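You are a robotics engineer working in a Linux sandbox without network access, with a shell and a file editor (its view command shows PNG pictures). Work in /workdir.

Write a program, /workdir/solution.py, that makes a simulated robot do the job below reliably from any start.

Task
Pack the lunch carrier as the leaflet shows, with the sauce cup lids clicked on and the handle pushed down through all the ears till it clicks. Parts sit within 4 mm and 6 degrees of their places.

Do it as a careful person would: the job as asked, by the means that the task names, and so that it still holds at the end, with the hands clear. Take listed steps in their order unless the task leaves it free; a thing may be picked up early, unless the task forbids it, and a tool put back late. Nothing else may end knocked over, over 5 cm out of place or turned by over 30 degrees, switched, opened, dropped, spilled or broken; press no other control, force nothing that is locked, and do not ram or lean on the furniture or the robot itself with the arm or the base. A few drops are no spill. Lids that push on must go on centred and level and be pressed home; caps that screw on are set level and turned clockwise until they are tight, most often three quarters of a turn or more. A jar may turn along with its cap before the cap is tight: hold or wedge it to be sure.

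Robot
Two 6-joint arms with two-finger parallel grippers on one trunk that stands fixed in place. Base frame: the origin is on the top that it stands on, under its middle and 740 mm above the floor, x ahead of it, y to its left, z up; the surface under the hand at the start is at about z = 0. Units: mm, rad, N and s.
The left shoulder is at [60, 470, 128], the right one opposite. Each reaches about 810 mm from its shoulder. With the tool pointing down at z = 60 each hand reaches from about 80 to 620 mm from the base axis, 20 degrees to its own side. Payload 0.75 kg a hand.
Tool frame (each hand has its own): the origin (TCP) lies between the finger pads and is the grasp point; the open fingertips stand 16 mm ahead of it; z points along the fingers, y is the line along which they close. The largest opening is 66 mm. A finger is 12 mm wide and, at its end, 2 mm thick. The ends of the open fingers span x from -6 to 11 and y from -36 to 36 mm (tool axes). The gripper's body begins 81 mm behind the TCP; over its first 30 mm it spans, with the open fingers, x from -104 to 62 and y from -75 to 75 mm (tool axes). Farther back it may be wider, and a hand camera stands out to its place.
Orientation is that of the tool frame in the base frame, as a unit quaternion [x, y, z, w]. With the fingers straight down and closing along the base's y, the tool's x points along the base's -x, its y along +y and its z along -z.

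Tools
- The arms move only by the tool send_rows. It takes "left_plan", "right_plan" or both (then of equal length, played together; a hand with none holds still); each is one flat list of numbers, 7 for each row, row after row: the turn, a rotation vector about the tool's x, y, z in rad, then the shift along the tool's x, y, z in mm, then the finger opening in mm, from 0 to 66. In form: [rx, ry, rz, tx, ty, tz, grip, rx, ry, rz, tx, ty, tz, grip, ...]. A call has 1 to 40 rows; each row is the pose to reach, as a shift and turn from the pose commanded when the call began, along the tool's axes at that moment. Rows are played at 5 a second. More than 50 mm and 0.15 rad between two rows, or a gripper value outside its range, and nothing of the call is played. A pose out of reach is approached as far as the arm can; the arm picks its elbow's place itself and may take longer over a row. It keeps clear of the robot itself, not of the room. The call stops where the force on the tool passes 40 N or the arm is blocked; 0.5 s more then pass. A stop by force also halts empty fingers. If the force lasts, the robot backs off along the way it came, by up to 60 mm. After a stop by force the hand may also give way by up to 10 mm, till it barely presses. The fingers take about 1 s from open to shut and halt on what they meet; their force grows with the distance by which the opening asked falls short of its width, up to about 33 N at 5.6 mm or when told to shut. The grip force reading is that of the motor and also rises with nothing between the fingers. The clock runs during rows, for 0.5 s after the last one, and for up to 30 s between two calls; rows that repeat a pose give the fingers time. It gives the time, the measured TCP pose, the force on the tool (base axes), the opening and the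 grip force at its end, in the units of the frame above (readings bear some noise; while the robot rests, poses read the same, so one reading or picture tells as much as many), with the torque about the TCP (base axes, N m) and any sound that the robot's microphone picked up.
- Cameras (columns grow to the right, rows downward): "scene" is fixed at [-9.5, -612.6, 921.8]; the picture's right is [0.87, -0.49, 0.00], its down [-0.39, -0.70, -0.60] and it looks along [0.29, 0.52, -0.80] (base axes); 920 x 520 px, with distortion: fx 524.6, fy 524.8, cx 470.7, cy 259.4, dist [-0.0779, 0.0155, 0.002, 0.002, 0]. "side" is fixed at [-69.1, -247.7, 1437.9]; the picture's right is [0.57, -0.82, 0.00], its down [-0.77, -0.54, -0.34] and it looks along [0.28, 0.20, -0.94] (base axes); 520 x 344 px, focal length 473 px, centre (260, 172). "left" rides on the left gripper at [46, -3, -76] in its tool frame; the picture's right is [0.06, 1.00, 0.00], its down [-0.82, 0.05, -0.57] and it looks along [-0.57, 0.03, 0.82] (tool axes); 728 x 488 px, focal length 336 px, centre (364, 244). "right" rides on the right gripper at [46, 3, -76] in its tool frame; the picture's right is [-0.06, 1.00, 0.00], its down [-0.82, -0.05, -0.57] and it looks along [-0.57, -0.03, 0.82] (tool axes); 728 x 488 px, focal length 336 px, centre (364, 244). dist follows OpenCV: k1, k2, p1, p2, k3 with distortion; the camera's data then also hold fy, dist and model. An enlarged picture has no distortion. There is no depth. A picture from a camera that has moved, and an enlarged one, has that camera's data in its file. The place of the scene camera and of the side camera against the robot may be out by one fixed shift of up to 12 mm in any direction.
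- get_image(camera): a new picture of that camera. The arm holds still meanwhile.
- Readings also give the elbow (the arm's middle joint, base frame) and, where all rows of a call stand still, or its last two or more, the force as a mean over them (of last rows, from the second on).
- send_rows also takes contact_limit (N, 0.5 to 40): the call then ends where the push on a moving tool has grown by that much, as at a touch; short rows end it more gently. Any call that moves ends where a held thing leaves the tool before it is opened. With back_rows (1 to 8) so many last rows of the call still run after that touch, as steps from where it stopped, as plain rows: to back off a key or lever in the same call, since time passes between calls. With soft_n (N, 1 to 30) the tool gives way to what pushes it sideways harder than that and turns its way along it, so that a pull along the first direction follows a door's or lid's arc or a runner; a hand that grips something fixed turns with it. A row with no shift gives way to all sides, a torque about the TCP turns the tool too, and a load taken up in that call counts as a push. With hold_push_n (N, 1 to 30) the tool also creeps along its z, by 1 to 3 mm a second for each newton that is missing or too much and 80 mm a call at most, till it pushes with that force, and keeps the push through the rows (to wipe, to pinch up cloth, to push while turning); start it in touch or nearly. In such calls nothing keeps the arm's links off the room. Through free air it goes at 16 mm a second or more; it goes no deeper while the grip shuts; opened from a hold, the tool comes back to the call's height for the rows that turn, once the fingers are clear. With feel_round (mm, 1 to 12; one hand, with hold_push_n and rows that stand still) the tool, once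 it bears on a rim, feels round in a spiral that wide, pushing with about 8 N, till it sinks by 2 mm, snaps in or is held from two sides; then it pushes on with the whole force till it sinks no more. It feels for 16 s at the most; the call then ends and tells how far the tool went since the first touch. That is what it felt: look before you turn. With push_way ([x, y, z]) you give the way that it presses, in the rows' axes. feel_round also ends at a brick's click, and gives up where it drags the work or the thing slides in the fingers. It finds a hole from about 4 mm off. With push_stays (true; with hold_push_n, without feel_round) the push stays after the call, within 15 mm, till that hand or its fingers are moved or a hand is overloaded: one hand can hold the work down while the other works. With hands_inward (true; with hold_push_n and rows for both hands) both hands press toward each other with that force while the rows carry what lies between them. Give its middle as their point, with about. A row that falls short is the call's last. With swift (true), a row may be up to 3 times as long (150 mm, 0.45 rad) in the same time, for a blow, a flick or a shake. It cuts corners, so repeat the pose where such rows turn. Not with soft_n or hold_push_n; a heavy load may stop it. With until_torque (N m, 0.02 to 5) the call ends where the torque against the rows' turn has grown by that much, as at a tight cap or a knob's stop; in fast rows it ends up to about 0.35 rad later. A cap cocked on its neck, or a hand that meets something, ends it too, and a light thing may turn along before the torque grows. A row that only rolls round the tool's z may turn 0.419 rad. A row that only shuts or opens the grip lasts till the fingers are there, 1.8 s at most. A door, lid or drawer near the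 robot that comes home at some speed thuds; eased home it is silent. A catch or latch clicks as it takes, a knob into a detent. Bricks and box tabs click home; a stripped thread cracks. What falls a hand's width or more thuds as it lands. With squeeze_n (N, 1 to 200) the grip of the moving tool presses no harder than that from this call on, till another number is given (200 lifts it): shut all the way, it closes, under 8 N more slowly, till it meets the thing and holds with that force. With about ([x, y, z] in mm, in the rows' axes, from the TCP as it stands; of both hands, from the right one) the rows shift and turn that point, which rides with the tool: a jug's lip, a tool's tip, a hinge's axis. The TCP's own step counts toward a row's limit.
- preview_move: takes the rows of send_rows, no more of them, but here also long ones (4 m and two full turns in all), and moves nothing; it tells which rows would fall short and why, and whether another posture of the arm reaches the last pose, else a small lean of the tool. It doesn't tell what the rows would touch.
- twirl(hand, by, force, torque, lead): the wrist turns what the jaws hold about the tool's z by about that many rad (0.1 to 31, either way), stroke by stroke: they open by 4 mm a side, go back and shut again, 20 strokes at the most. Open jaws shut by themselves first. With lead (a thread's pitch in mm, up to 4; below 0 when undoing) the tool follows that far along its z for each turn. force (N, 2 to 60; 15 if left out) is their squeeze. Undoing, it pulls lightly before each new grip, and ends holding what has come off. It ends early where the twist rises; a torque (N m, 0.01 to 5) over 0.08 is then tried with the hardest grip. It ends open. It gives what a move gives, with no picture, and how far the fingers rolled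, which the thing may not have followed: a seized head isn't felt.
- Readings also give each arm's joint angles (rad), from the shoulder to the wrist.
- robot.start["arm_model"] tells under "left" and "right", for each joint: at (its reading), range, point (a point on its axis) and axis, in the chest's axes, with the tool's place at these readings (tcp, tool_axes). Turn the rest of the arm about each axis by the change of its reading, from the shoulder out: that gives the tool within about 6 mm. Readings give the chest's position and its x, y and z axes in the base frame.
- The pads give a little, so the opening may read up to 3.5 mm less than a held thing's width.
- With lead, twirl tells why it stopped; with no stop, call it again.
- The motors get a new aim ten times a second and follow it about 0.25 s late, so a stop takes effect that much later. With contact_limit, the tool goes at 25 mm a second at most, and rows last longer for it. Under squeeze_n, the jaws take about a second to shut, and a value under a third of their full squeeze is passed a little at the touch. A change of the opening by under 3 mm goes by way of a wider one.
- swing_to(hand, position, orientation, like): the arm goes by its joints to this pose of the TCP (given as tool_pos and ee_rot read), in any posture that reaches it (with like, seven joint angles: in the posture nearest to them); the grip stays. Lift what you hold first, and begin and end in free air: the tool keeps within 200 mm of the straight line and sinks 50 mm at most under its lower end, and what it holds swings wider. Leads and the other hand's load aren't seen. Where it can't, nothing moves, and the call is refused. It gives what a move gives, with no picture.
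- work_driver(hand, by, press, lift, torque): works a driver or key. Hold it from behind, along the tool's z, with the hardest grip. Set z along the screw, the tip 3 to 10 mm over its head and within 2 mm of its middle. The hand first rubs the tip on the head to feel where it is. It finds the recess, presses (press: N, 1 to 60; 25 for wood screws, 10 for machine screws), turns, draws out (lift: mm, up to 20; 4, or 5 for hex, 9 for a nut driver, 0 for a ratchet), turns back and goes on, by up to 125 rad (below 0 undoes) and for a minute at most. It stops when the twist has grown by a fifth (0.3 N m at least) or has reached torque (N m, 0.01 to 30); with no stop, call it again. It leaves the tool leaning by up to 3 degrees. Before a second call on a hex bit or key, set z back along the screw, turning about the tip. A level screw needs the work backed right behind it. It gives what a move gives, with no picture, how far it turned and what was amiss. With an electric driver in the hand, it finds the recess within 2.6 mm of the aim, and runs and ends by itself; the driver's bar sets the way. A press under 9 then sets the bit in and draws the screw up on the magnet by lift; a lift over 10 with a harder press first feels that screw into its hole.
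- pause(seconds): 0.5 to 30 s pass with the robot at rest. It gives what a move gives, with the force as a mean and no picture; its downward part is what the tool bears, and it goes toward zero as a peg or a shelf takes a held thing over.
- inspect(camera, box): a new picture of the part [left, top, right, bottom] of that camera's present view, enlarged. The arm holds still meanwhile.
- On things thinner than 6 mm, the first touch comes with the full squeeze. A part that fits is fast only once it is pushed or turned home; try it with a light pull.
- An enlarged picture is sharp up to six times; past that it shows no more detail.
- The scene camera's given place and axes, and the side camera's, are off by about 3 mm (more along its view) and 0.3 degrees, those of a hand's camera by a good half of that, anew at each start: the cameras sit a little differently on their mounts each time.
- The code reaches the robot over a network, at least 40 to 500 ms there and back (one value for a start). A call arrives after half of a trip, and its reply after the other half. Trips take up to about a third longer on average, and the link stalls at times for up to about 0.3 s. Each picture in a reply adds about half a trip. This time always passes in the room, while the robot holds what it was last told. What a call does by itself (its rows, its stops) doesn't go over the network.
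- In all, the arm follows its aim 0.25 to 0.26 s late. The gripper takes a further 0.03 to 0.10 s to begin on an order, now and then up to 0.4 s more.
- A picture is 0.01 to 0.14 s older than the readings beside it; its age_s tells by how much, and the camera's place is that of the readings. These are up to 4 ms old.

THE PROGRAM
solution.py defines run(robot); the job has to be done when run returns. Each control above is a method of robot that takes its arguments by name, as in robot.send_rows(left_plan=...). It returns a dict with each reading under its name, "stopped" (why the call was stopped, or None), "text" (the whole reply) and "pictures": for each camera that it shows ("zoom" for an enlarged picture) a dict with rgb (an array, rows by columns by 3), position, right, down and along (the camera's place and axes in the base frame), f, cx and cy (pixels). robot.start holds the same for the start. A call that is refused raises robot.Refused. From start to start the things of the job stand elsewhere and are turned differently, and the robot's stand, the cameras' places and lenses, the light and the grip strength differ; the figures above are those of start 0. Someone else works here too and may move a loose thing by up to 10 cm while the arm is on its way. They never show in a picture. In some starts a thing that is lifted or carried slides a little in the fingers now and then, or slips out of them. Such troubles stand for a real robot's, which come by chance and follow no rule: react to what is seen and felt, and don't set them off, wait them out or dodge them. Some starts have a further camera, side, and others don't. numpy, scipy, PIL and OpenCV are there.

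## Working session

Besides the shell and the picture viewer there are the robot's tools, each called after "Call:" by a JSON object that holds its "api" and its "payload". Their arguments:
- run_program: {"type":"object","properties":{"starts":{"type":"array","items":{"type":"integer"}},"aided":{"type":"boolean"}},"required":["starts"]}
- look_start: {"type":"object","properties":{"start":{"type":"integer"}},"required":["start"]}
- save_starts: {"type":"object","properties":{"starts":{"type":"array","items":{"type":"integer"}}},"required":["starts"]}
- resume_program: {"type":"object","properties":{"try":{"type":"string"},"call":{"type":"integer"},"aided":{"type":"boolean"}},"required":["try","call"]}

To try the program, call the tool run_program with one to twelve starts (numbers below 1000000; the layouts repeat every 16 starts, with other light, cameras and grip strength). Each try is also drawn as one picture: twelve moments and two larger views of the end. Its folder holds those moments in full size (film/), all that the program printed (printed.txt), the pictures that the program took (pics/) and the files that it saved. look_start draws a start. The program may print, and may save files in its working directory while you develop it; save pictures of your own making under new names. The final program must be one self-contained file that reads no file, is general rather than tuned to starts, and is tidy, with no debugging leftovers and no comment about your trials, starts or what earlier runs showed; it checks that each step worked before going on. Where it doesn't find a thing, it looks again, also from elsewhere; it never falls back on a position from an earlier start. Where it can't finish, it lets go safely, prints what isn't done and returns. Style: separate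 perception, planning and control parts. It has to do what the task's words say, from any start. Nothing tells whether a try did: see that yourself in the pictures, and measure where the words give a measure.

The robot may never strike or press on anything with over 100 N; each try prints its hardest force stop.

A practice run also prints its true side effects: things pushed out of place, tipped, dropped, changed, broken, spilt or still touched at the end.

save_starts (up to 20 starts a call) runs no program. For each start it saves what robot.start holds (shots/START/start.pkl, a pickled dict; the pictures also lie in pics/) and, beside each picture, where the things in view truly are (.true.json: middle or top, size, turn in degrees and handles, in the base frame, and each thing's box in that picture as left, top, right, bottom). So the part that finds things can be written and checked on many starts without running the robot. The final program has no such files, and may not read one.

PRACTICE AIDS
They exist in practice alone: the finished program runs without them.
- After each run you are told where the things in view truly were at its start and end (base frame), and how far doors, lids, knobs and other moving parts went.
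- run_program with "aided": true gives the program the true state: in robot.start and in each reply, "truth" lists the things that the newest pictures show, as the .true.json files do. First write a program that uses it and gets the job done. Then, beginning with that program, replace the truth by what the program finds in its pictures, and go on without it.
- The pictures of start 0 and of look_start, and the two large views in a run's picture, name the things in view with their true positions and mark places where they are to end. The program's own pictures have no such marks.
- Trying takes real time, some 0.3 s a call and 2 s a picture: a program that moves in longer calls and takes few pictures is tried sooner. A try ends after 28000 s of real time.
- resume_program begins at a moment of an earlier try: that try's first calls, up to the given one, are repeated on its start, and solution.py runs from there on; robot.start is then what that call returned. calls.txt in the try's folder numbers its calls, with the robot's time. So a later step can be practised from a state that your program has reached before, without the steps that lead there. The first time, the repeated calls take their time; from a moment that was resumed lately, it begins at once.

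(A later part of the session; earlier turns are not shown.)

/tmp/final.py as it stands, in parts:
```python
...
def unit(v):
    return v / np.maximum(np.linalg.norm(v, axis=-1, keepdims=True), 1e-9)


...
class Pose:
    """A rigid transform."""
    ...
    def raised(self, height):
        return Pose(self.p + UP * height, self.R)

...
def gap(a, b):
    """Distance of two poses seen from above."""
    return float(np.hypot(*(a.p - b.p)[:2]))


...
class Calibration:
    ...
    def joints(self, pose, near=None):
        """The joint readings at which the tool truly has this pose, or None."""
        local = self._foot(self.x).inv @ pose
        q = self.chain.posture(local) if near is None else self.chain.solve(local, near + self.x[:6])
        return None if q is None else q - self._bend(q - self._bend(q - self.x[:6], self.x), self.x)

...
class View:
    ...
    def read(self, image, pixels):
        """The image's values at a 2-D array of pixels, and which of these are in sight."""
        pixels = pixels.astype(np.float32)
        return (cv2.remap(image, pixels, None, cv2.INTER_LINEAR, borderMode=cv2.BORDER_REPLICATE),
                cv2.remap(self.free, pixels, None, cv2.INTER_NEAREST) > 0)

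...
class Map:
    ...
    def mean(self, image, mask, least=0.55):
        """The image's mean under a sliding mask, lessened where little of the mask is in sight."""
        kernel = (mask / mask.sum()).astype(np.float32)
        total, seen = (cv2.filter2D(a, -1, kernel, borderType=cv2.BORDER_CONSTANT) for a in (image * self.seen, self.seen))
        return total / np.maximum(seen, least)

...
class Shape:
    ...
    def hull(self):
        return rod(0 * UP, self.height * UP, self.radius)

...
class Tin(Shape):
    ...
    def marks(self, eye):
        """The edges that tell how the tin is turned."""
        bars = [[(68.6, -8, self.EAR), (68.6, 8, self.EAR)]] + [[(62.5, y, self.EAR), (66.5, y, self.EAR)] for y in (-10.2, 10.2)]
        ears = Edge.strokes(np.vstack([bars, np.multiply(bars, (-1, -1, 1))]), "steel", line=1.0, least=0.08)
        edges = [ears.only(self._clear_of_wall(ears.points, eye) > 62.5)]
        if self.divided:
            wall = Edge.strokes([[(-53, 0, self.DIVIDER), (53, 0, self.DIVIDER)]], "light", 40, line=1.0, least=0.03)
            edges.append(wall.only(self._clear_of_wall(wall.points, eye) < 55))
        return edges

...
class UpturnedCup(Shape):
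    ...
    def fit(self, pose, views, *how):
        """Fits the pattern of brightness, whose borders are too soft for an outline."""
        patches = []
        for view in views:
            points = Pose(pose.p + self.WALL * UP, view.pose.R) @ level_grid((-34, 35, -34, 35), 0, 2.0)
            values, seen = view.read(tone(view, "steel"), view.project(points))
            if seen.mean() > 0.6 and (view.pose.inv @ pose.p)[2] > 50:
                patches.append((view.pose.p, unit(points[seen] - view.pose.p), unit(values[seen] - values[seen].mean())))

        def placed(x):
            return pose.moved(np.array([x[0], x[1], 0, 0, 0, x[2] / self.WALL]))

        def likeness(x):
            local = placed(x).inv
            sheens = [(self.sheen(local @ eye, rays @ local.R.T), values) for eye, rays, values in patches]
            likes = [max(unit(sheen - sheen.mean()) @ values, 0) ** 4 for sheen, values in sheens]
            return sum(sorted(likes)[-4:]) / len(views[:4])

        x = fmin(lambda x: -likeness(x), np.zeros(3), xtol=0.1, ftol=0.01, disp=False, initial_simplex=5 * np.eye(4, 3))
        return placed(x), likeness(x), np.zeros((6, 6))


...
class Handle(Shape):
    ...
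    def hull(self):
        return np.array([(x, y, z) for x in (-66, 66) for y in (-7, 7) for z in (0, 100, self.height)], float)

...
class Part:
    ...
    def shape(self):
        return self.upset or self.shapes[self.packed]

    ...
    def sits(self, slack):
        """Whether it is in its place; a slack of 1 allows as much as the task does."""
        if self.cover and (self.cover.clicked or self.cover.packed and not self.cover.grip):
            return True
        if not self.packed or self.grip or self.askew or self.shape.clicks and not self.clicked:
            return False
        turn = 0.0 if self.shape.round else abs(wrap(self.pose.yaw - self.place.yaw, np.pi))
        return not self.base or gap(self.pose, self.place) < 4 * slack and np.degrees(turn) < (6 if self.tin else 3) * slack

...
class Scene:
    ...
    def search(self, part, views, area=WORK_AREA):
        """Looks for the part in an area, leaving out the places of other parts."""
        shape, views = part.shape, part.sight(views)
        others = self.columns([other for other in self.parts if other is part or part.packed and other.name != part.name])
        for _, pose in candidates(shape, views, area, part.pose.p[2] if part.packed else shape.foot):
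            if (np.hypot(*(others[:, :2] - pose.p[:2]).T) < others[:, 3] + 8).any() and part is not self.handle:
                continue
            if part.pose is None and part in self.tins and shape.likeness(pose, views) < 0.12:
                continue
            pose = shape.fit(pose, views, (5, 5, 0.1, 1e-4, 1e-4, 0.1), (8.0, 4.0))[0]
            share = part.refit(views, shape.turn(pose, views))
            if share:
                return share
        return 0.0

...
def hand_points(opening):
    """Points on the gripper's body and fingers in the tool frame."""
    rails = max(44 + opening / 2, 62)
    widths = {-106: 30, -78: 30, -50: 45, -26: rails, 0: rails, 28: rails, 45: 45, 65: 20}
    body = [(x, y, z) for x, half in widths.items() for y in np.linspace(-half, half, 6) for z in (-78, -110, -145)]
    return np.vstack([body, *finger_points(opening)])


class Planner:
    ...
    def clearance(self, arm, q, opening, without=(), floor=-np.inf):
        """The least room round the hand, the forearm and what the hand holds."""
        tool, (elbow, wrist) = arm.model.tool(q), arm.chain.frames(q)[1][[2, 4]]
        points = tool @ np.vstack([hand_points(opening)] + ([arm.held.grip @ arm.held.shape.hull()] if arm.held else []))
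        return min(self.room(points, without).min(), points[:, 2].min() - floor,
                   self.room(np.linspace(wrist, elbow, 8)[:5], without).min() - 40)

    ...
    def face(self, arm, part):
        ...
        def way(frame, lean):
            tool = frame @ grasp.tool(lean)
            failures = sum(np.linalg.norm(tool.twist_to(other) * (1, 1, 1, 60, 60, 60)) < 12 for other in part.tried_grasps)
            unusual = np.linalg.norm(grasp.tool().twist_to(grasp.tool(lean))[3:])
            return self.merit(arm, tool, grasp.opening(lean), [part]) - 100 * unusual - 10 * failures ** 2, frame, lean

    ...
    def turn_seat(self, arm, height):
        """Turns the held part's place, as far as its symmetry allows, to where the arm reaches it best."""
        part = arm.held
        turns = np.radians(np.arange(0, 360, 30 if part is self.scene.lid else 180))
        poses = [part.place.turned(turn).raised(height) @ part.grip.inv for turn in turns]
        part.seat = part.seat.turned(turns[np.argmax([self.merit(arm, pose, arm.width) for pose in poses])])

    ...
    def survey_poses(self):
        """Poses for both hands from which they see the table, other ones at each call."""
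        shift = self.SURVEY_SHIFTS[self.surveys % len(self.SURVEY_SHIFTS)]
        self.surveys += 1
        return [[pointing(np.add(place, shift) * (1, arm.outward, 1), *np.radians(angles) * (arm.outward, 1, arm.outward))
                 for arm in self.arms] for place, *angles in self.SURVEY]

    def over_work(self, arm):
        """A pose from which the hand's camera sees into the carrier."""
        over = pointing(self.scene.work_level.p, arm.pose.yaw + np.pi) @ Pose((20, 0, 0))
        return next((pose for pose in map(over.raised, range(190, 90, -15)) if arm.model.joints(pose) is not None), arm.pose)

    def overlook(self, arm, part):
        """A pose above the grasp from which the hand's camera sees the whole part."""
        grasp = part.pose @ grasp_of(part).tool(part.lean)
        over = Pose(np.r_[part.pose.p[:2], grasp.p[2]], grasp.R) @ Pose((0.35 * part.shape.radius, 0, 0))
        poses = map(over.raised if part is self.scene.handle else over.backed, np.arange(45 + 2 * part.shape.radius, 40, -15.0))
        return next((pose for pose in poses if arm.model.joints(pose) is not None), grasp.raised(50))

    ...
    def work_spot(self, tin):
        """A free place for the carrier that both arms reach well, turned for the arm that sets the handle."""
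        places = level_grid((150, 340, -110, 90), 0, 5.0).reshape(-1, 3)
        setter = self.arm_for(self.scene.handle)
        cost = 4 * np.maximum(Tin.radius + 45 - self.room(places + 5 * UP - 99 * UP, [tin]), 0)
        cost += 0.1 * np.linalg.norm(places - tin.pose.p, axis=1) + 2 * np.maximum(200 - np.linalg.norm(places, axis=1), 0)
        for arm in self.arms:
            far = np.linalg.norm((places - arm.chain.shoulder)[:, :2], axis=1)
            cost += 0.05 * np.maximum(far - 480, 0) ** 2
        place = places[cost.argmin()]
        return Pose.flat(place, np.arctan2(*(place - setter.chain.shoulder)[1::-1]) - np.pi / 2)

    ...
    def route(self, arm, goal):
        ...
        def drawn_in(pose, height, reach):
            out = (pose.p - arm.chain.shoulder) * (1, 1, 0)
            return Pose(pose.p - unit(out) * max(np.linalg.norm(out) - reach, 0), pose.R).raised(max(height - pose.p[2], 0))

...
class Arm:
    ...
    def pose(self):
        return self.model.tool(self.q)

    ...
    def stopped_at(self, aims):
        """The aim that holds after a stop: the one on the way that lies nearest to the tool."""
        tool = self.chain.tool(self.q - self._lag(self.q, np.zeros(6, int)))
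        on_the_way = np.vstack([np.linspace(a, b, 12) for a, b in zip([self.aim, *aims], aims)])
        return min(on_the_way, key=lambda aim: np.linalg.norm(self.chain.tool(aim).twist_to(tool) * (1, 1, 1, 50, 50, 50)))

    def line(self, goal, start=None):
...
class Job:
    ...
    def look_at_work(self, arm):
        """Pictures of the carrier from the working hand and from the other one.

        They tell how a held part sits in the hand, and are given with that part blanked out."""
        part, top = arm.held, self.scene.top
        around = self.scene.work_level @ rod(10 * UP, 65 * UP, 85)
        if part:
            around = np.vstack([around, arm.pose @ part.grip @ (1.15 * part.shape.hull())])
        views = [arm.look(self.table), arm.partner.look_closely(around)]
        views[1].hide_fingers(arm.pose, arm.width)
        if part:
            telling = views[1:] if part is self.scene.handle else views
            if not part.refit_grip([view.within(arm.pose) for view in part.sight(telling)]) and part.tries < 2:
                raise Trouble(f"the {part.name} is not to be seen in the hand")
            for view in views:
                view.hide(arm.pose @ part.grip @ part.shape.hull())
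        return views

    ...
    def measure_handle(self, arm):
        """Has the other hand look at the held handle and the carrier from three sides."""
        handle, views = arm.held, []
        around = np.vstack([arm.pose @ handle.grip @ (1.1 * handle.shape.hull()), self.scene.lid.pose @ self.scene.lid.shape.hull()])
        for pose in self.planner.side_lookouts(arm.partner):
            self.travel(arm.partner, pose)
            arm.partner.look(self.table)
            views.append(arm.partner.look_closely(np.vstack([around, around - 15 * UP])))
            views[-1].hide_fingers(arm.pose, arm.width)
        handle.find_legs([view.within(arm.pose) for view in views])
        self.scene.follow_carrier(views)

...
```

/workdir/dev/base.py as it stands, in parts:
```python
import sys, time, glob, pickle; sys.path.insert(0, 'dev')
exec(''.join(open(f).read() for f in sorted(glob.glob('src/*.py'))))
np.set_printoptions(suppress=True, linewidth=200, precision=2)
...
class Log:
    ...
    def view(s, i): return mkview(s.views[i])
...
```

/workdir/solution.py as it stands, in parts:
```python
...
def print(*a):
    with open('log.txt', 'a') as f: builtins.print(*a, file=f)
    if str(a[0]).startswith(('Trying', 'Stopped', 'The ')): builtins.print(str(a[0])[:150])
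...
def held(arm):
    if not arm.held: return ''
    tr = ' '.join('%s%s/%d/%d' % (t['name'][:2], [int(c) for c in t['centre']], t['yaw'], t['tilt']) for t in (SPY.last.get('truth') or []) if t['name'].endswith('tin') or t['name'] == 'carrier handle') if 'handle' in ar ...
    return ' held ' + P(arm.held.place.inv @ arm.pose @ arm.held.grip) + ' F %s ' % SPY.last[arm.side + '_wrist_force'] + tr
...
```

```bash
cd /workdir && cp -r src /tmp/src_before && python3 - <<'E'
import glob
def sub(path,a,b):
    s=open(path).read(); assert s.count(a)==1,(path,a,s.count(a)); open(path,'w').write(s.replace(a,b))
PT,S,PL,C,J='src/30_parts.py','src/35_scene.py','src/40_plan.py','src/50_control.py','src/60_job.py'
sub(PT,"borderType=cv2.BORDER_CONSTANT) for a in (image * self.seen, self.seen))","borderType=cv2.BORDER_CONSTANT)\n                       for a in (image * self.seen, self.seen))")
sub(PT,"bars = [[(68.6, -8, self.EAR), (68.6, 8, self.EAR)]] + [[(62.5, y, self.EAR), (66.5, y, self.EAR)] for y in (-10.2, 10.2)]",
 "bars = ([[(68.6, -8, self.EAR), (68.6, 8, self.EAR)]]\n                + [[(62.5, y, self.EAR), (66.5, y, self.EAR)] for y in (-10.2, 10.2)])")
sub(PT,"unit(points[seen] - view.pose.p), unit(values[seen]","unit(points[seen] - view.pose.p),\n                                unit(values[seen]")
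sub(S,"return not self.base or gap(self.pose, self.place) < 4 * slack and np.degrees(turn) < (6 if self.tin else 3) * slack",
 "return not self.base or (gap(self.pose, self.place) < 4 * slack\n                                 and np.degrees(turn) < (6 if self.tin else 3) * slack)")
sub(S,"[other for other in self.parts if other is part or part.packed and other.name != part.name])","[other for other in self.parts\n                               if other is part or part.packed and other.name != part.name])")
sub(PL,"np.vstack([hand_points(opening)] + ([arm.held.grip","np.vstack([hand_points(opening)]\n                                  + ([arm.held.grip")
sub(PL,"(1, 1, 1, 60, 60, 60)) < 12 for other in part.tried_grasps)","(1, 1, 1, 60, 60, 60)) < 12\n                           for other in part.tried_grasps)")
sub(PL,"* (1, arm.outward, 1), *np.radians(angles)","* (1, arm.outward, 1),\n                          *np.radians(angles)")
sub(PL,"return next((pose for pose in map(over.raised, range(190, 90, -15)) if arm.model.joints(pose) is not None), arm.pose)",
 "return next((pose for pose in map(over.raised, range(190, 90, -15))\n                     if arm.model.joints(pose) is not None), arm.pose)")
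sub(PL,"else over.backed, np.arange(45","else over.backed,\n                    np.arange(45")
sub(PL,"cost += 0.1 * np.linalg.norm(places - tin.pose.p, axis=1) + 2 * np.maximum(200 - np.linalg.norm(places, axis=1), 0)",
 "cost += (0.1 * np.linalg.norm(places - tin.pose.p, axis=1)\n                 + 2 * np.maximum(200 - np.linalg.norm(places, axis=1), 0))")
sub(PL,"            return Pose(pose.p - unit(out) * max(np.linalg.norm(out) - reach, 0), pose.R).raised(max(height - pose.p[2], 0))",
 "            nearer = Pose(pose.p - unit(out) * max(np.linalg.norm(out) - reach, 0), pose.R)\n            return nearer.raised(max(height - pose.p[2], 0))")
sub(C,"return min(on_the_way, key=lambda aim:","return min(on_the_way,\n                   key=lambda aim:")
sub(J,"(1.1 * handle.shape.hull()), self.scene.lid.pose @","(1.1 * handle.shape.hull()),\n                            self.scene.lid.pose @")
sub(J,"part, top = arm.held, self.scene.top\n","part = arm.held\n")
files=sorted(glob.glob('src/*.py'))
for f in files:
    s=open(f).read().strip('\n')
    open(f,'w').write(s+('\n\n' if f.endswith('00_head.py') else '\n' if f==files[-1] else '\n\n\n'))
E
cat src/*.py > /tmp/final2.py; awk 'length>120' /tmp/final2.py | wc -l
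python3 - <<'E'
import ast,difflib
a,b=(ast.unparse(ast.parse(open(f).read())).split('\n') for f in('/tmp/final.py','/tmp/final2.py'))
print('\n'.join(difflib.unified_diff(a,b,lineterm='',n=0)))
E
grep -n -i "open(\|truth\|imwrite\|pickle\|import " /tmp/final2.py; cp /tmp/final2.py solution.py; python3 -c "import runpy; print(runpy.run_path('/workdir/solution.py')['run'])"; wc -l solution.py
```

```text
0
--- 
+++ 
@@ -1340 +1340,2 @@
-            return Pose(pose.p - unit(out) * max(np.linalg.norm(out) - reach, 0), pose.R).raised(max(height - pose.p[2], 0))
+            nearer = Pose(pose.p - unit(out) * max(np.linalg.norm(out) - reach, 0), pose.R)
+            return nearer.raised(max(height - pose.p[2], 0))
@@ -1654 +1655 @@
-        part, top = (arm.held, self.scene.top)
+        part = arm.held
9:import copy
11:import cv2
12:import numpy as np
13:from scipy.optimize import fmin
14:from scipy.spatial.transform import Rotation
<function run at 0x7fd61e45c720>
2070 solution.py
```

Call:
{"api": "run_program", "payload": {"starts": [49,50,51,52,53,54,55,56,57,58,59,60], "aided": false}}

```text
start 49: the program ran to its end; ended at 784 s after 421 calls; force stops 0; side effects: none; picture: runs/026_start49/film.png
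truly, at the start (base frame, mm): teal tin middle [278.0, 42.0, 26.0], turned -99.0 degrees; cream tin middle [198.0, 241.0, 26.0], turned 113.0 degrees; yellow tin middle [372.0, 230.0, 26.0], turned 97.0 degrees; tin lid middle [429.0, -245.0, 17.0], turned 5.0 degrees; sauce cup middle [444.0, 401.0, 16.0], turned -25.0 degrees; spring roll middle [176.0, -303.0, 13.0], turned -54.0 degrees; sauce cup middle [516.0, 321.0, 16.0], turned 67.0 degrees; spring roll middle [118.0, -79.0, 13.0], turned 0.0 degrees; sauce cup lid middle [272.0, 392.0, 6.0], turned -132.0 degrees; sauce cup lid middle [407.0, 524.0, 6.0], turned -51.0 degrees; carrier handle middle [489.0, -66.0, 107.0], turned -67.0 degrees
truly, at the end (base frame, mm): teal tin middle [219.0, 18.0, 26.0], turned -19.0 degrees; cream tin middle [219.0, 19.0, 72.0], turned 160.0 degrees; yellow tin middle [220.0, 19.0, 118.0], turned 161.0 degrees; tin lid middle [219.0, 19.0, 155.0], turned 61.0 degrees; sauce cup middle [227.0, 45.0, 23.0], turned -119.0 degrees; spring roll middle [209.0, -6.0, 66.0], turned -22.0 degrees; sauce cup middle [208.0, -8.0, 23.0], turned 107.0 degrees; spring roll middle [228.0, 42.0, 66.0], turned -21.0 degrees; sauce cup lid middle [227.0, 45.0, 36.0], turned 134.0 degrees; sauce cup lid middle [208.0, -8.0, 36.0], turned -176.0 degrees; carrier handle middle [219.0, 18.0, 117.0], turned -19.0 degrees; square dish middle [257.0, -145.0, 4.0], turned -90.0 degrees
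Trying again: stopped in row 6 (right hand): the held thing left the tool; the commanded pose is now the measured one

start 50: the program ran to its end; ended at 841 s after 497 calls; force stops 0; side effects: none; picture: runs/026_start50/film.png
truly, at the start (base frame, mm): teal tin middle [261.0, -38.0, 26.0], turned -94.0 degrees; cream tin middle [95.0, 154.0, 26.0], turned -96.0 degrees; yellow tin middle [467.0, 74.0, 26.0], turned 178.0 degrees; tin lid middle [297.0, -415.0, 17.0], turned -145.0 degrees; sauce cup middle [326.0, 311.0, 16.0], turned 104.0 degrees; spring roll middle [147.0, -329.0, 13.0], turned 26.0 degrees; sauce cup middle [320.0, 142.0, 16.0], turned -54.0 degrees; spring roll middle [127.0, -151.0, 13.0], turned 17.0 degrees; sauce cup lid middle [438.0, 294.0, 6.0], turned -97.0 degrees; sauce cup lid middle [453.0, 193.0, 6.0], turned 42.0 degrees; carrier handle middle [416.0, -135.0, 107.0], turned -73.0 degrees; handle holder middle [418.0, -134.0, 25.0], turned -73.0 degrees; square dish middle [257.0, -245.0, 4.0], turned -90.0 degrees
truly, at the end (base frame, mm): teal tin middle [206.0, 2.0, 26.0], turned -16.0 degrees; cream tin middle [206.0, 2.0, 72.0], turned -16.0 degrees; yellow tin middle [206.0, 1.0, 118.0], turned 164.0 degrees; tin lid middle [206.0, 1.0, 155.0], turned -86.0 degrees; sauce cup middle [200.0, -24.0, 23.0], turned 13.0 degrees; spring roll middle [198.0, -22.0, 66.0], turned 163.0 degrees; sauce cup middle [214.0, 29.0, 23.0], turned -102.0 degrees; spring roll middle [210.0, 26.0, 66.0], turned -17.0 degrees; sauce cup lid middle [214.0, 29.0, 36.0], turned -174.0 degrees; sauce cup lid middle [200.0, -24.0, 36.0], turned 11.0 degrees; carrier handle middle [206.0, 2.0, 117.0], turned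 -16.0 degrees; square dish middle [257.0, -245.0, 4.0], turned -90.0 degrees; handle holder middle [417.0, -135.0, 25.0], turned -72.0 degrees
Trying again: stopped in row 3 (left hand): the held thing left the tool; the commanded pose is now the measured one
Trying again: stopped in row 10 (right hand): the held thing left the tool; the commanded pose is now the measured one

start 51: the program ran to its end; ended at 935 s after 445 calls; force stops 0; side effects: none; picture: runs/026_start51/film.png
truly, at the start (base frame, mm): teal tin middle [288.0, -77.0, 26.0], turned -90.0 degrees; cream tin middle [193.0, 148.0, 26.0], turned -69.0 degrees; yellow tin middle [432.0, 71.0, 26.0], turned -90.0 degrees; tin lid middle [466.0, -377.0, 17.0], turned 33.0 degrees; sauce cup middle [409.0, 285.0, 16.0], turned -136.0 degrees; spring roll middle [215.0, -376.0, 13.0], turned -176.0 degrees; sauce cup middle [327.0, 293.0, 16.0], turned 10.0 degrees; spring roll middle [142.0, -86.0, 13.0], turned 33.0 degrees; sauce cup lid middle [354.0, 199.0, 6.0], turned -111.0 degrees; sauce cup lid middle [233.0, 338.0, 6.0], turned -139.0 degrees; carrier handle middle [444.0, -175.0, 107.0], turned -82.0 degrees; square dish middle [257.0, -245.0, 4.0], turned -90.0 degrees; leaflet middle [638.0, 119.0, 133.0], turned -89.0 degrees; handle holder middle [447.0, -175.0, 25.0], turned -82.0 degrees
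truly, at the end (base frame, mm): teal tin middle [242.0, -6.0, 26.0], turned -21.0 degrees; cream tin middle [242.0, -7.0, 72.0], turned -21.0 degrees; yellow tin middle [242.0, -7.0, 118.0], turned 160.0 degrees; tin lid middle [242.0, -6.0, 155.0], turned 87.0 degrees; sauce cup middle [252.0, 21.0, 23.0], turned 143.0 degrees; spring roll middle [234.0, -29.0, 66.0], turned -22.0 degrees; sauce cup middle [232.0, -31.0, 23.0], turned -82.0 degrees; spring roll middle [250.0, 16.0, 66.0], turned 159.0 degrees; sauce cup lid middle [232.0, -31.0, 36.0], turned -177.0 degrees; sauce cup lid middle [252.0, 21.0, 36.0], turned 139.0 degrees; carrier handle middle [242.0, -6.0, 117.0], turned -21.0 degrees; square dish middle [257.0, -245.0, 4.0], turned -90.0 degrees; handle holder middle [446.0, -175.0, 25.0], turned -82.0 degrees

start 52: the program did not end by itself; ended at 45 s after 33 calls; force stops 0; side effects: none; picture: runs/026_start52/film.png
truly, at the start (base frame, mm): teal tin middle [243.0, -42.0, 26.0], turned -76.0 degrees; cream tin middle [219.0, 134.0, 26.0], turned 91.0 degrees; yellow tin middle [426.0, 83.0, 26.0], turned 68.0 degrees; tin lid middle [485.0, -368.0, 17.0], turned -55.0 degrees; sauce cup middle [328.0, 353.0, 16.0], turned 160.0 degrees; spring roll middle [283.0, -377.0, 13.0], turned 29.0 degrees; sauce cup middle [358.0, 279.0, 16.0], turned 91.0 degrees; spring roll middle [303.0, -227.0, 17.0], turned 109.0 degrees; sauce cup lid middle [487.0, 298.0, 6.0], turned -100.0 degrees; sauce cup lid middle [173.0, 264.0, 6.0], turned -145.0 degrees; carrier handle middle [426.0, -125.0, 107.0], turned -113.0 degrees; square dish middle [266.0, -257.0, 4.0], turned -87.0 degrees; leaflet middle [652.0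, 253.0, 133.0], turned -87.0 degrees
truly, at the end (base frame, mm): teal tin middle [243.0, -42.0, 26.0], turned -76.0 degrees; cream tin middle [219.0, 134.0, 26.0], turned 91.0 degrees; yellow tin middle [426.0, 83.0, 26.0], turned 68.0 degrees; tin lid middle [485.0, -368.0, 17.0], turned -55.0 degrees; sauce cup middle [328.0, 353.0, 16.0], turned 160.0 degrees; spring roll middle [283.0, -377.0, 13.0], turned 29.0 degrees; sauce cup middle [358.0, 279.0, 16.0], turned 91.0 degrees; spring roll middle [303.0, -227.0, 17.0], turned 109.0 degrees; sauce cup lid middle [487.0, 298.0, 6.0], turned -100.0 degrees; sauce cup lid middle [173.0, 264.0, 6.0], turned -145.0 degrees; carrier handle middle [426.0, -125.0, 107.0], turned -113.0 degrees; handle holder middle [429.0, -126.0, 25.0], turned -113.0 degrees; square dish middle [266.0, -257.0, 4.0], turned -87.0 degrees; leaflet middle [652.0, 253.0, 133.0], turned -87.0 degrees

start 53: the program ran to its end; ended at 1002 s after 519 calls; force stops 0; side effects: none; picture: runs/026_start53/film.png
truly, at the start (base frame, mm): teal tin middle [286.0, -76.0, 26.0], turned -85.0 degrees; cream tin middle [167.0, 138.0, 26.0], turned -5.0 degrees; yellow tin middle [353.0, 93.0, 26.0], turned 84.0 degrees; tin lid middle [486.0, -393.0, 17.0], turned 139.0 degrees; sauce cup middle [353.0, 382.0, 16.0], turned -116.0 degrees; spring roll middle [89.0, -227.0, 13.0], turned -120.0 degrees; sauce cup middle [332.0, 238.0, 16.0], turned -103.0 degrees; spring roll middle [125.0, -53.0, 13.0], turned 35.0 degrees; sauce cup lid middle [434.0, 260.0, 6.0], turned -53.0 degrees; sauce cup lid middle [86.0, 321.0, 6.0], turned -21.0 degrees; carrier handle middle [475.0, -169.0, 107.0], turned -79.0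 degrees; square dish middle [257.0, -245.0, 4.0], turned -90.0 degrees; handle holder middle [477.0, -168.0, 25.0], turned -79.0 degrees; leaflet middle [625.0, 190.0, 133.0], turned -93.0 degrees
truly, at the end (base frame, mm): teal tin middle [244.0, -3.0, 26.0], turned -22.0 degrees; cream tin middle [244.0, -4.0, 72.0], turned -21.0 degrees; yellow tin middle [244.0, -3.0, 118.0], turned 159.0 degrees; tin lid middle [245.0, -4.0, 155.0], turned -168.0 degrees; sauce cup middle [254.0, 21.0, 23.0], turned 149.0 degrees; spring roll middle [235.0, -26.0, 66.0], turned -22.0 degrees; sauce cup middle [233.0, -30.0, 23.0], turned -154.0 degrees; spring roll middle [252.0, 18.0, 66.0], turned 157.0 degrees; sauce cup lid middle [233.0, -30.0, 36.0], turned -114.0 degrees; sauce cup lid middle [254.0, 21.0, 36.0], turned -57.0 degrees; carrier handle middle [244.0, -4.0, 117.0], turned -21.0 degrees; square dish middle [257.0, -245.0, 4.0], turned -90.0 degrees; handle holder middle [476.0, -168.0, 25.0], turned -79.0 degrees
Trying again: stopped in row 11 (right hand): the held thing left the tool; the commanded pose is now the measured one
Trying again: a pose is out of reach
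Trying again: stopped in row 1 (left hand): the held thing left the tool; the commanded pose is now the measured one

start 54: the program ran to its end; ended at 752 s after 390 calls; force stops 0; side effects: none; picture: runs/026_start54/film.png
truly, at the start (base frame, mm): teal tin middle [260.0, -72.0, 26.0], turned -93.0 degrees; cream tin middle [183.0, 162.0, 26.0], turned 73.0 degrees; yellow tin middle [410.0, 15.0, 26.0], turned -97.0 degrees; tin lid middle [382.0, -470.0, 17.0], turned -42.0 degrees; sauce cup middle [423.0, 294.0, 16.0], turned -150.0 degrees; spring roll middle [144.0, -322.0, 13.0], turned -81.0 degrees; sauce cup middle [317.0, 233.0, 16.0], turned -38.0 degrees; spring roll middle [139.0, -55.0, 13.0], turned 93.0 degrees; sauce cup lid middle [442.0, 145.0, 6.0], turned -61.0 degrees; sauce cup lid middle [173.0, 361.0, 6.0], turned -10.0 degrees; carrier handle middle [397.0, -184.0, 107.0], turned -91.0 degrees; handle holder middle [399.0, -184.0, 25.0], turned -91.0 degrees; square dish middle [257.0, -245.0, 4.0], turned -90.0 degrees; leaflet middle [632.0, 276.0, 133.0], turned -97.0 degrees
truly, at the end (base frame, mm): teal tin middle [245.0, 10.0, 26.0], turned -21.0 degrees; cream tin middle [246.0, 10.0, 72.0], turned 160.0 degrees; yellow tin middle [247.0, 10.0, 118.0], turned 160.0 degrees; tin lid middle [247.0, 10.0, 155.0], turned 28.0 degrees; sauce cup middle [235.0, -17.0, 23.0], turned 129.0 degrees; spring roll middle [237.0, -13.0, 66.0], turned -21.0 degrees; sauce cup middle [255.0, 37.0, 23.0], turned -148.0 degrees; spring roll middle [255.0, 32.0, 66.0], turned 159.0 degrees; sauce cup lid middle [235.0, -17.0, 36.0], turned -66.0 degrees; sauce cup lid middle [255.0, 37.0, 36.0], turned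 -76.0 degrees; carrier handle middle [245.0, 10.0, 117.0], turned -20.0 degrees; square dish middle [257.0, -245.0, 4.0], turned -90.0 degrees; handle holder middle [399.0, -184.0, 25.0], turned -91.0 degrees

start 55: the program ran to its end; ended at 819 s after 482 calls; force stops 0; side effects: none; picture: runs/026_start55/film.png
truly, at the start (base frame, mm): teal tin middle [181.0, -75.0, 26.0], turned -28.0 degrees; cream tin middle [163.0, 140.0, 26.0], turned -172.0 degrees; yellow tin middle [379.0, 122.0, 26.0], turned -89.0 degrees; tin lid middle [536.0, -386.0, 17.0], turned 61.0 degrees; sauce cup middle [316.0, 261.0, 16.0], turned -121.0 degrees; spring roll middle [82.0, -263.0, 13.0], turned -4.0 degrees; sauce cup middle [479.0, 290.0, 16.0], turned 86.0 degrees; spring roll middle [277.0, -279.0, 17.0], turned -41.0 degrees; sauce cup lid middle [400.0, 293.0, 6.0], turned -108.0 degrees; sauce cup lid middle [202.0, 343.0, 6.0], turned -83.0 degrees; carrier handle middle [425.0, -159.0, 107.0], turned -88.0 degrees; square dish middle [278.0, -259.0, 4.0], turned -82.0 degrees; leaflet middle [660.0, 143.0, 133.0], turned -92.0 degrees
truly, at the end (base frame, mm): teal tin middle [229.0, -15.0, 26.0], turned -20.0 degrees; cream tin middle [229.0, -16.0, 72.0], turned 160.0 degrees; yellow tin middle [229.0, -16.0, 118.0], turned -20.0 degrees; tin lid middle [229.0, -15.0, 155.0], turned 115.0 degrees; sauce cup middle [238.0, 10.0, 23.0], turned 145.0 degrees; spring roll middle [236.0, 7.0, 66.0], turned -21.0 degrees; sauce cup middle [219.0, -41.0, 23.0], turned 6.0 degrees; spring roll middle [221.0, -38.0, 66.0], turned -20.0 degrees; sauce cup lid middle [238.0, 10.0, 36.0], turned 158.0 degrees; sauce cup lid middle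 [219.0, -41.0, 36.0], turned -147.0 degrees; carrier handle middle [229.0, -15.0, 117.0], turned -20.0 degrees; square dish middle [278.0, -259.0, 4.0], turned -82.0 degrees; handle holder middle [427.0, -159.0, 25.0], turned -88.0 degrees
Trying again: not to be seen: spring roll
Trying again: stopped in row 10 (right hand): the held thing left the tool; the commanded pose is now the measured one

start 56: the program ran to its end; ended at 938 s after 465 calls; force stops 0; side effects: none; picture: runs/026_start56/film.png
truly, at the start (base frame, mm): teal tin middle [163.0, -78.0, 26.0], turned 156.0 degrees; cream tin middle [151.0, 106.0, 26.0], turned -103.0 degrees; yellow tin middle [448.0, 121.0, 26.0], turned 131.0 degrees; tin lid middle [449.0, -334.0, 17.0], turned 93.0 degrees; sauce cup middle [166.0, 320.0, 16.0], turned -126.0 degrees; spring roll middle [96.0, -226.0, 13.0], turned -164.0 degrees; sauce cup middle [375.0, 315.0, 16.0], turned 108.0 degrees; spring roll middle [312.0, -260.0, 17.0], turned -70.0 degrees; sauce cup lid middle [474.0, 325.0, 6.0], turned -7.0 degrees; sauce cup lid middle [280.0, 204.0, 6.0], turned 168.0 degrees; carrier handle middle [483.0, -152.0, 107.0], turned -108.0 degrees; square dish middle [271.0, -252.0, 4.0], turned -89.0 degrees
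truly, at the end (base frame, mm): teal tin middle [269.0, -8.0, 26.0], turned -24.0 degrees; cream tin middle [268.0, -8.0, 72.0], turned 155.0 degrees; yellow tin middle [269.0, -7.0, 118.0], turned 155.0 degrees; tin lid middle [268.0, -6.0, 155.0], turned 113.0 degrees; sauce cup middle [280.0, 17.0, 23.0], turned -178.0 degrees; spring roll middle [277.0, 14.0, 66.0], turned -25.0 degrees; sauce cup middle [258.0, -32.0, 23.0], turned -156.0 degrees; spring roll middle [257.0, -32.0, 66.0], turned -26.0 degrees; sauce cup lid middle [280.0, 17.0, 36.0], turned -104.0 degrees; sauce cup lid middle [258.0, -32.0, 36.0], turned -81.0 degrees; carrier handle middle [269.0, -8.0, 117.0], turned -25.0 degrees; square dish middle [271.0, -252.0, 4.0], turned -89.0 degrees; handle holder middle [485.0, -152.0, 25.0], turned -108.0 degrees

start 57: the program ran to its end; ended at 675 s after 392 calls; force stops 0; side effects: none; picture: runs/026_start57/film.png
truly, at the start (base frame, mm): teal tin middle [225.0, -68.0, 26.0], turned -90.0 degrees; cream tin middle [181.0, 121.0, 26.0], turned -98.0 degrees; yellow tin middle [446.0, 74.0, 26.0], turned -147.0 degrees; tin lid middle [534.0, -383.0, 17.0], turned 112.0 degrees; sauce cup middle [163.0, 253.0, 16.0], turned -60.0 degrees; spring roll middle [293.0, -272.0, 17.0], turned -165.0 degrees; sauce cup middle [318.0, 309.0, 16.0], turned -116.0 degrees; spring roll middle [110.0, -197.0, 13.0], turned -152.0 degrees; sauce cup lid middle [236.0, 401.0, 6.0], turned 123.0 degrees; sauce cup lid middle [445.0, 218.0, 6.0], turned 153.0 degrees; carrier handle middle [427.0, -184.0, 107.0], turned -103.0 degrees; square dish middle [260.0, -229.0, 4.0], turned -81.0 degrees; leaflet middle [676.0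, 158.0, 133.0], turned -89.0 degrees; handle holder middle [429.0, -185.0, 25.0], turned -103.0 degrees
truly, at the end (base frame, mm): teal tin middle [232.0, -13.0, 26.0], turned 157.0 degrees; cream tin middle [232.0, -14.0, 72.0], turned -23.0 degrees; yellow tin middle [231.0, -13.0, 118.0], turned 158.0 degrees; tin lid middle [232.0, -12.0, 155.0], turned 164.0 degrees; sauce cup middle [221.0, -40.0, 23.0], turned -113.0 degrees; spring roll middle [242.0, 7.0, 66.0], turned -24.0 degrees; sauce cup middle [244.0, 13.0, 23.0], turned 161.0 degrees; spring roll middle [222.0, -36.0, 66.0], turned 157.0 degrees; sauce cup lid middle [221.0, -40.0, 36.0], turned 25.0 degrees; sauce cup lid middle [244.0, 13.0, 36.0], turned 100.0 degrees; carrier handle middle [232.0, -13.0, 117.0], turned -22.0 degrees; square dish middle [260.0, -229.0, 4.0], turned -81.0 degrees; handle holder middle [428.0, -184.0, 25.0], turned -103.0 degrees

start 58: the program ran to its end; ended at 875 s after 416 calls; force stops 0; side effects: none; picture: runs/026_start58/film.png
truly, at the start (base frame, mm): teal tin middle [281.0, -92.0, 26.0], turned -88.0 degrees; cream tin middle [248.0, 104.0, 26.0], turned -73.0 degrees; yellow tin middle [462.0, 57.0, 26.0], turned -98.0 degrees; tin lid middle [415.0, -412.0, 17.0], turned -140.0 degrees; sauce cup middle [413.0, 385.0, 16.0], turned -165.0 degrees; spring roll middle [147.0, -240.0, 13.0], turned 104.0 degrees; sauce cup middle [266.0, 434.0, 16.0], turned -130.0 degrees; spring roll middle [123.0, -130.0, 13.0], turned -102.0 degrees; sauce cup lid middle [480.0, 251.0, 6.0], turned 153.0 degrees; sauce cup lid middle [355.0, 265.0, 6.0], turned -27.0 degrees; carrier handle middle [422.0, -169.0, 107.0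], turned -75.0 degrees; square dish middle [257.0, -245.0, 4.0], turned -90.0 degrees; leaflet middle [662.0, 158.0, 133.0], turned -92.0 degrees; handle holder middle [424.0, -168.0, 25.0], turned -75.0 degrees
truly, at the end (base frame, mm): teal tin middle [170.0, -17.0, 26.0], turned -14.0 degrees; cream tin middle [170.0, -19.0, 72.0], turned -14.0 degrees; yellow tin middle [170.0, -19.0, 118.0], turned 166.0 degrees; tin lid middle [170.0, -18.0, 155.0], turned -79.0 degrees; spring roll middle [164.0, -42.0, 66.0], turned 165.0 degrees; sauce cup middle [178.0, 10.0, 23.0], turned 134.0 degrees; spring roll middle [175.0, 4.0, 66.0], turned -14.0 degrees; sauce cup lid middle [178.0, 10.0, 36.0], turned 93.0 degrees; sauce cup lid middle [163.0, -44.0, 36.0], turned -100.0 degrees; carrier handle middle [170.0, -17.0, 117.0], turned -14.0 degrees; square dish middle [257.0, -245.0, 4.0], turned -90.0 degrees; handle holder middle [424.0, -168.0, 25.0], turned -75.0 degrees

start 59: the program ran to its end; ended at 715 s after 420 calls; force stops 0; side effects: none; picture: runs/026_start59/film.png
truly, at the start (base frame, mm): teal tin middle [224.0, -47.0, 26.0], turned 86.0 degrees; cream tin middle [125.0, 151.0, 26.0], turned 38.0 degrees; yellow tin middle [433.0, 53.0, 26.0], turned -95.0 degrees; tin lid middle [384.0, -466.0, 17.0], turned 59.0 degrees; sauce cup middle [308.0, 148.0, 16.0], turned 49.0 degrees; spring roll middle [110.0, -262.0, 13.0], turned -19.0 degrees; sauce cup middle [286.0, 415.0, 16.0], turned 162.0 degrees; spring roll middle [257.0, -235.0, 17.0], turned 162.0 degrees; sauce cup lid middle [141.0, 327.0, 6.0], turned 55.0 degrees; sauce cup lid middle [428.0, 277.0, 6.0], turned 45.0 degrees; carrier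 handle middle [457.0, -171.0, 107.0], turned -95.0 degrees; square dish middle [274.0, -265.0, 4.0], turned -69.0 degrees; leaflet middle [655.0, 118.0, 133.0], turned -95.0 degrees
truly, at the end (base frame, mm): teal tin middle [201.0, 1.0, 26.0], turned -17.0 degrees; cream tin middle [201.0, 2.0, 72.0], turned -18.0 degrees; yellow tin middle [201.0, 1.0, 118.0], turned 163.0 degrees; tin lid middle [199.0, 2.0, 155.0], turned 132.0 degrees; sauce cup middle [209.0, 28.0, 23.0], turned -14.0 degrees; spring roll middle [196.0, -21.0, 66.0], turned 162.0 degrees; sauce cup middle [193.0, -26.0, 23.0], turned 69.0 degrees; spring roll middle [208.0, 25.0, 66.0], turned -18.0 degrees; sauce cup lid middle [193.0, -26.0, 36.0], turned 8.0 degrees; sauce cup lid middle [209.0, 28.0, 36.0], turned -33.0 degrees; carrier handle middle [201.0, 1.0, 117.0], turned -17.0 degrees; square dish middle [274.0, -265.0, 4.0], turned -69.0 degrees; handle holder middle [459.0, -171.0, 25.0], turned -95.0 degrees

start 60: the program ran to its end; ended at 727 s after 400 calls; force stops 0; side effects: none; picture: runs/026_start60/film.png
truly, at the start (base frame, mm): teal tin middle [206.0, -64.0, 26.0], turned 8.0 degrees; cream tin middle [180.0, 123.0, 26.0], turned -66.0 degrees; yellow tin middle [440.0, 52.0, 26.0], turned 21.0 degrees; tin lid middle [427.0, -458.0, 17.0], turned -146.0 degrees; sauce cup middle [327.0, 256.0, 16.0], turned 176.0 degrees; spring roll middle [259.0, -276.0, 17.0], turned 82.0 degrees; sauce cup middle [125.0, 254.0, 16.0], turned 179.0 degrees; spring roll middle [251.0, -404.0, 13.0], turned 158.0 degrees; sauce cup lid middle [409.0, 295.0, 6.0], turned -72.0 degrees; sauce cup lid middle [300.0, 405.0, 6.0], turned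 91.0 degrees; carrier handle middle [411.0, -172.0, 107.0], turned -69.0 degrees; square dish middle [226.0, -262.0, 4.0], turned -96.0 degrees; handle holder middle [413.0, -171.0, 25.0], turned -69.0 degrees
truly, at the end (base frame, mm): teal tin middle [193.0, -35.0, 26.0], turned 163.0 degrees; cream tin middle [192.0, -35.0, 72.0], turned -17.0 degrees; yellow tin middle [193.0, -34.0, 118.0], turned -17.0 degrees; tin lid middle [193.0, -33.0, 155.0], turned -78.0 degrees; sauce cup middle [186.0, -63.0, 23.0], turned 81.0 degrees; spring roll middle [185.0, -59.0, 66.0], turned 162.0 degrees; sauce cup middle [201.0, -10.0, 23.0], turned 144.0 degrees; spring roll middle [197.0, -11.0, 66.0], turned -18.0 degrees; sauce cup lid middle [186.0, -63.0, 36.0], turned -151.0 degrees; sauce cup lid middle [201.0, -10.0, 36.0], turned 0.0 degrees; carrier handle middle [193.0, -35.0, 117.0], turned -17.0 degrees; square dish middle [226.0, -262.0, 4.0], turned -96.0 degrees; handle holder middle [412.0, -172.0, 25.0], turned -69.0 degrees
```

```bash
cd /workdir; ls -la runs/026_start52 runs/026_start52/pics | head -70; echo; cat runs/026_start52/printed.txt; echo; tail -8 runs/026_start52/calls.txt | cut -c1-300; echo; sed -n 30,37p runs/026_start54/calls.txt | cut -c1-200; ls -ld --time-style=full-iso runs/026_*
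```

```text
runs/026_start52:
total 1284
drwxr-xr-x  4 agent agent    4096 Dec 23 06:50 .
drwxr-xr-x 74 agent agent    4096 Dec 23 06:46 ..
-rw-r--r--  1 agent agent     587 Jan  1  1970 calls.txt
drwxr-xr-x  2 agent agent    4096 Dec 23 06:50 film
-rw-r--r--  1 agent agent 1193029 Jan  1  1970 film.png
drwxr-xr-x  2 agent agent    4096 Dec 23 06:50 pics
-rw-r--r--  1 agent agent       0 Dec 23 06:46 printed.txt
-rw-r--r--  1 agent agent   97611 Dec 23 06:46 solution.py

runs/026_start52/pics:
total 9720
drwxr-xr-x 2 agent agent   4096 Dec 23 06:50 .
drwxr-xr-x 4 agent agent   4096 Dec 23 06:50 ..
-rw-r--r-- 1 agent agent    195 Jan  1  1970 000_left.json
-rw-r--r-- 1 agent agent 431111 Jan  1  1970 000_left.png
-rw-r--r-- 1 agent agent    198 Jan  1  1970 000_right.json
-rw-r--r-- 1 agent agent 476217 Jan  1  1970 000_right.png
-rw-r--r-- 1 agent agent    274 Jan  1  1970 000_scene.json
-rw-r--r-- 1 agent agent 573106 Jan  1  1970 000_scene.png
-rw-r--r-- 1 agent agent    197 Jan  1  1970 000_side.json
-rw-r--r-- 1 agent agent 335766 Jan  1  1970 000_side.png
-rw-r--r-- 1 agent agent    198 Jan  1  1970 001_zoom.json
-rw-r--r-- 1 agent agent 578716 Jan  1  1970 001_zoom.png
-rw-r--r-- 1 agent agent    199 Jan  1  1970 002_zoom.json
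-rw-r--r-- 1 agent agent 619174 Jan  1  1970 002_zoom.png
-rw-r--r-- 1 agent agent    198 Jan  1  1970 003_zoom.json
-rw-r--r-- 1 agent agent 641389 Jan  1  1970 003_zoom.png
-rw-r--r-- 1 agent agent    200 Jan  1  1970 004_zoom.json
-rw-r--r-- 1 agent agent 608562 Jan  1  1970 004_zoom.png
-rw-r--r-- 1 agent agent    194 Jan  1  1970 006_left.json
-rw-r--r-- 1 agent agent 437427 Jan  1  1970 006_left.png
-rw-r--r-- 1 agent agent    197 Jan  1  1970 008_right.json
-rw-r--r-- 1 agent agent 476949 Jan  1  1970 008_right.png
-rw-r--r-- 1 agent agent    198 Jan  1  1970 012_left.json
-rw-r--r-- 1 agent agent 410638 Jan  1  1970 012_left.png
-rw-r--r-- 1 agent agent    201 Jan  1  1970 014_right.json
-rw-r--r-- 1 agent agent 480386 Jan  1  1970 014_right.png
-rw-r--r-- 1 agent agent    196 Jan  1  1970 018_left.json
-rw-r--r-- 1 agent agent 423737 Jan  1  1970 018_left.png
-rw-r--r-- 1 agent agent    196 Jan  1  1970 020_right.json
-rw-r--r-- 1 agent agent 483488 Jan  1  1970 020_right.png
-rw-r--r-- 1 agent agent    193 Jan  1  1970 024_left.json
-rw-r--r-- 1 agent agent 421020 Jan  1  1970 024_left.png
-rw-r--r-- 1 agent agent    195 Jan  1  1970 026_right.json
-rw-r--r-- 1 agent agent 494272 Jan  1  1970 026_right.png
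-rw-r--r-- 1 agent agent    196 Jan  1  1970 030_left.json
-rw-r--r-- 1 agent agent 443301 Jan  1  1970 030_left.png
-rw-r--r-- 1 agent agent    194 Jan  1  1970 032_right.json
-rw-r--r-- 1 agent agent 523247 Jan  1  1970 032_right.png
-rw-r--r-- 1 agent agent    199 Jan  1  1970 036_left.json
-rw-r--r-- 1 agent agent 440798 Jan  1  1970 036_left.png
-rw-r--r-- 1 agent agent    199 Jan  1  1970 038_right.json
-rw-r--r-- 1 agent agent 521837 Jan  1  1970 038_right.png


26 35.5 s get_image
27 37.0 s pause
28 37.2 s get_image
29 41.8 s send_rows
30 43.0 s pause
31 43.1 s get_image
32 44.6 s pause
33 44.8 s get_image

30 46.2 s pause
31 46.5 s get_image
32 48.1 s pause
33 48.4 s get_image
34 63.8 s send_rows
35 65.1 s pause
36 65.4 s get_image
37 70.4 s send_rows
drwxr-xr-x 4 agent agent 4096 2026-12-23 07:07:57.540629816 +0000 runs/026_start49
drwxr-xr-x 4 agent agent 4096 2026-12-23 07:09:32.036633802 +0000 runs/026_start50
drwxr-xr-x 4 agent agent 4096 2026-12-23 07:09:55.012634771 +0000 runs/026_start51
drwxr-xr-x 4 agent agent 4096 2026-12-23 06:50:38.544585993 +0000 runs/026_start52
drwxr-xr-x 4 agent agent 4096 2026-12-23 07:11:25.396638583 +0000 runs/026_start53
drwxr-xr-x 4 agent agent 4096 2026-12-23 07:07:18.616628174 +0000 runs/026_start54
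drwxr-xr-x 4 agent agent 4096 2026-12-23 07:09:03.592632602 +0000 runs/026_start55
drwxr-xr-x 4 agent agent 4096 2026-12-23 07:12:03.824640204 +0000 runs/026_start56
drwxr-xr-x 4 agent agent 4096 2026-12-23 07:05:40.712624045 +0000 runs/026_start57
drwxr-xr-x 4 agent agent 4096 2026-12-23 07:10:26.140636084 +0000 runs/026_start58
drwxr-xr-x 4 agent agent 4096 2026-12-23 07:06:37.584626444 +0000 runs/026_start59
drwxr-xr-x 4 agent agent 4096 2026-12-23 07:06:36.728626408 +0000 runs/026_start60
```

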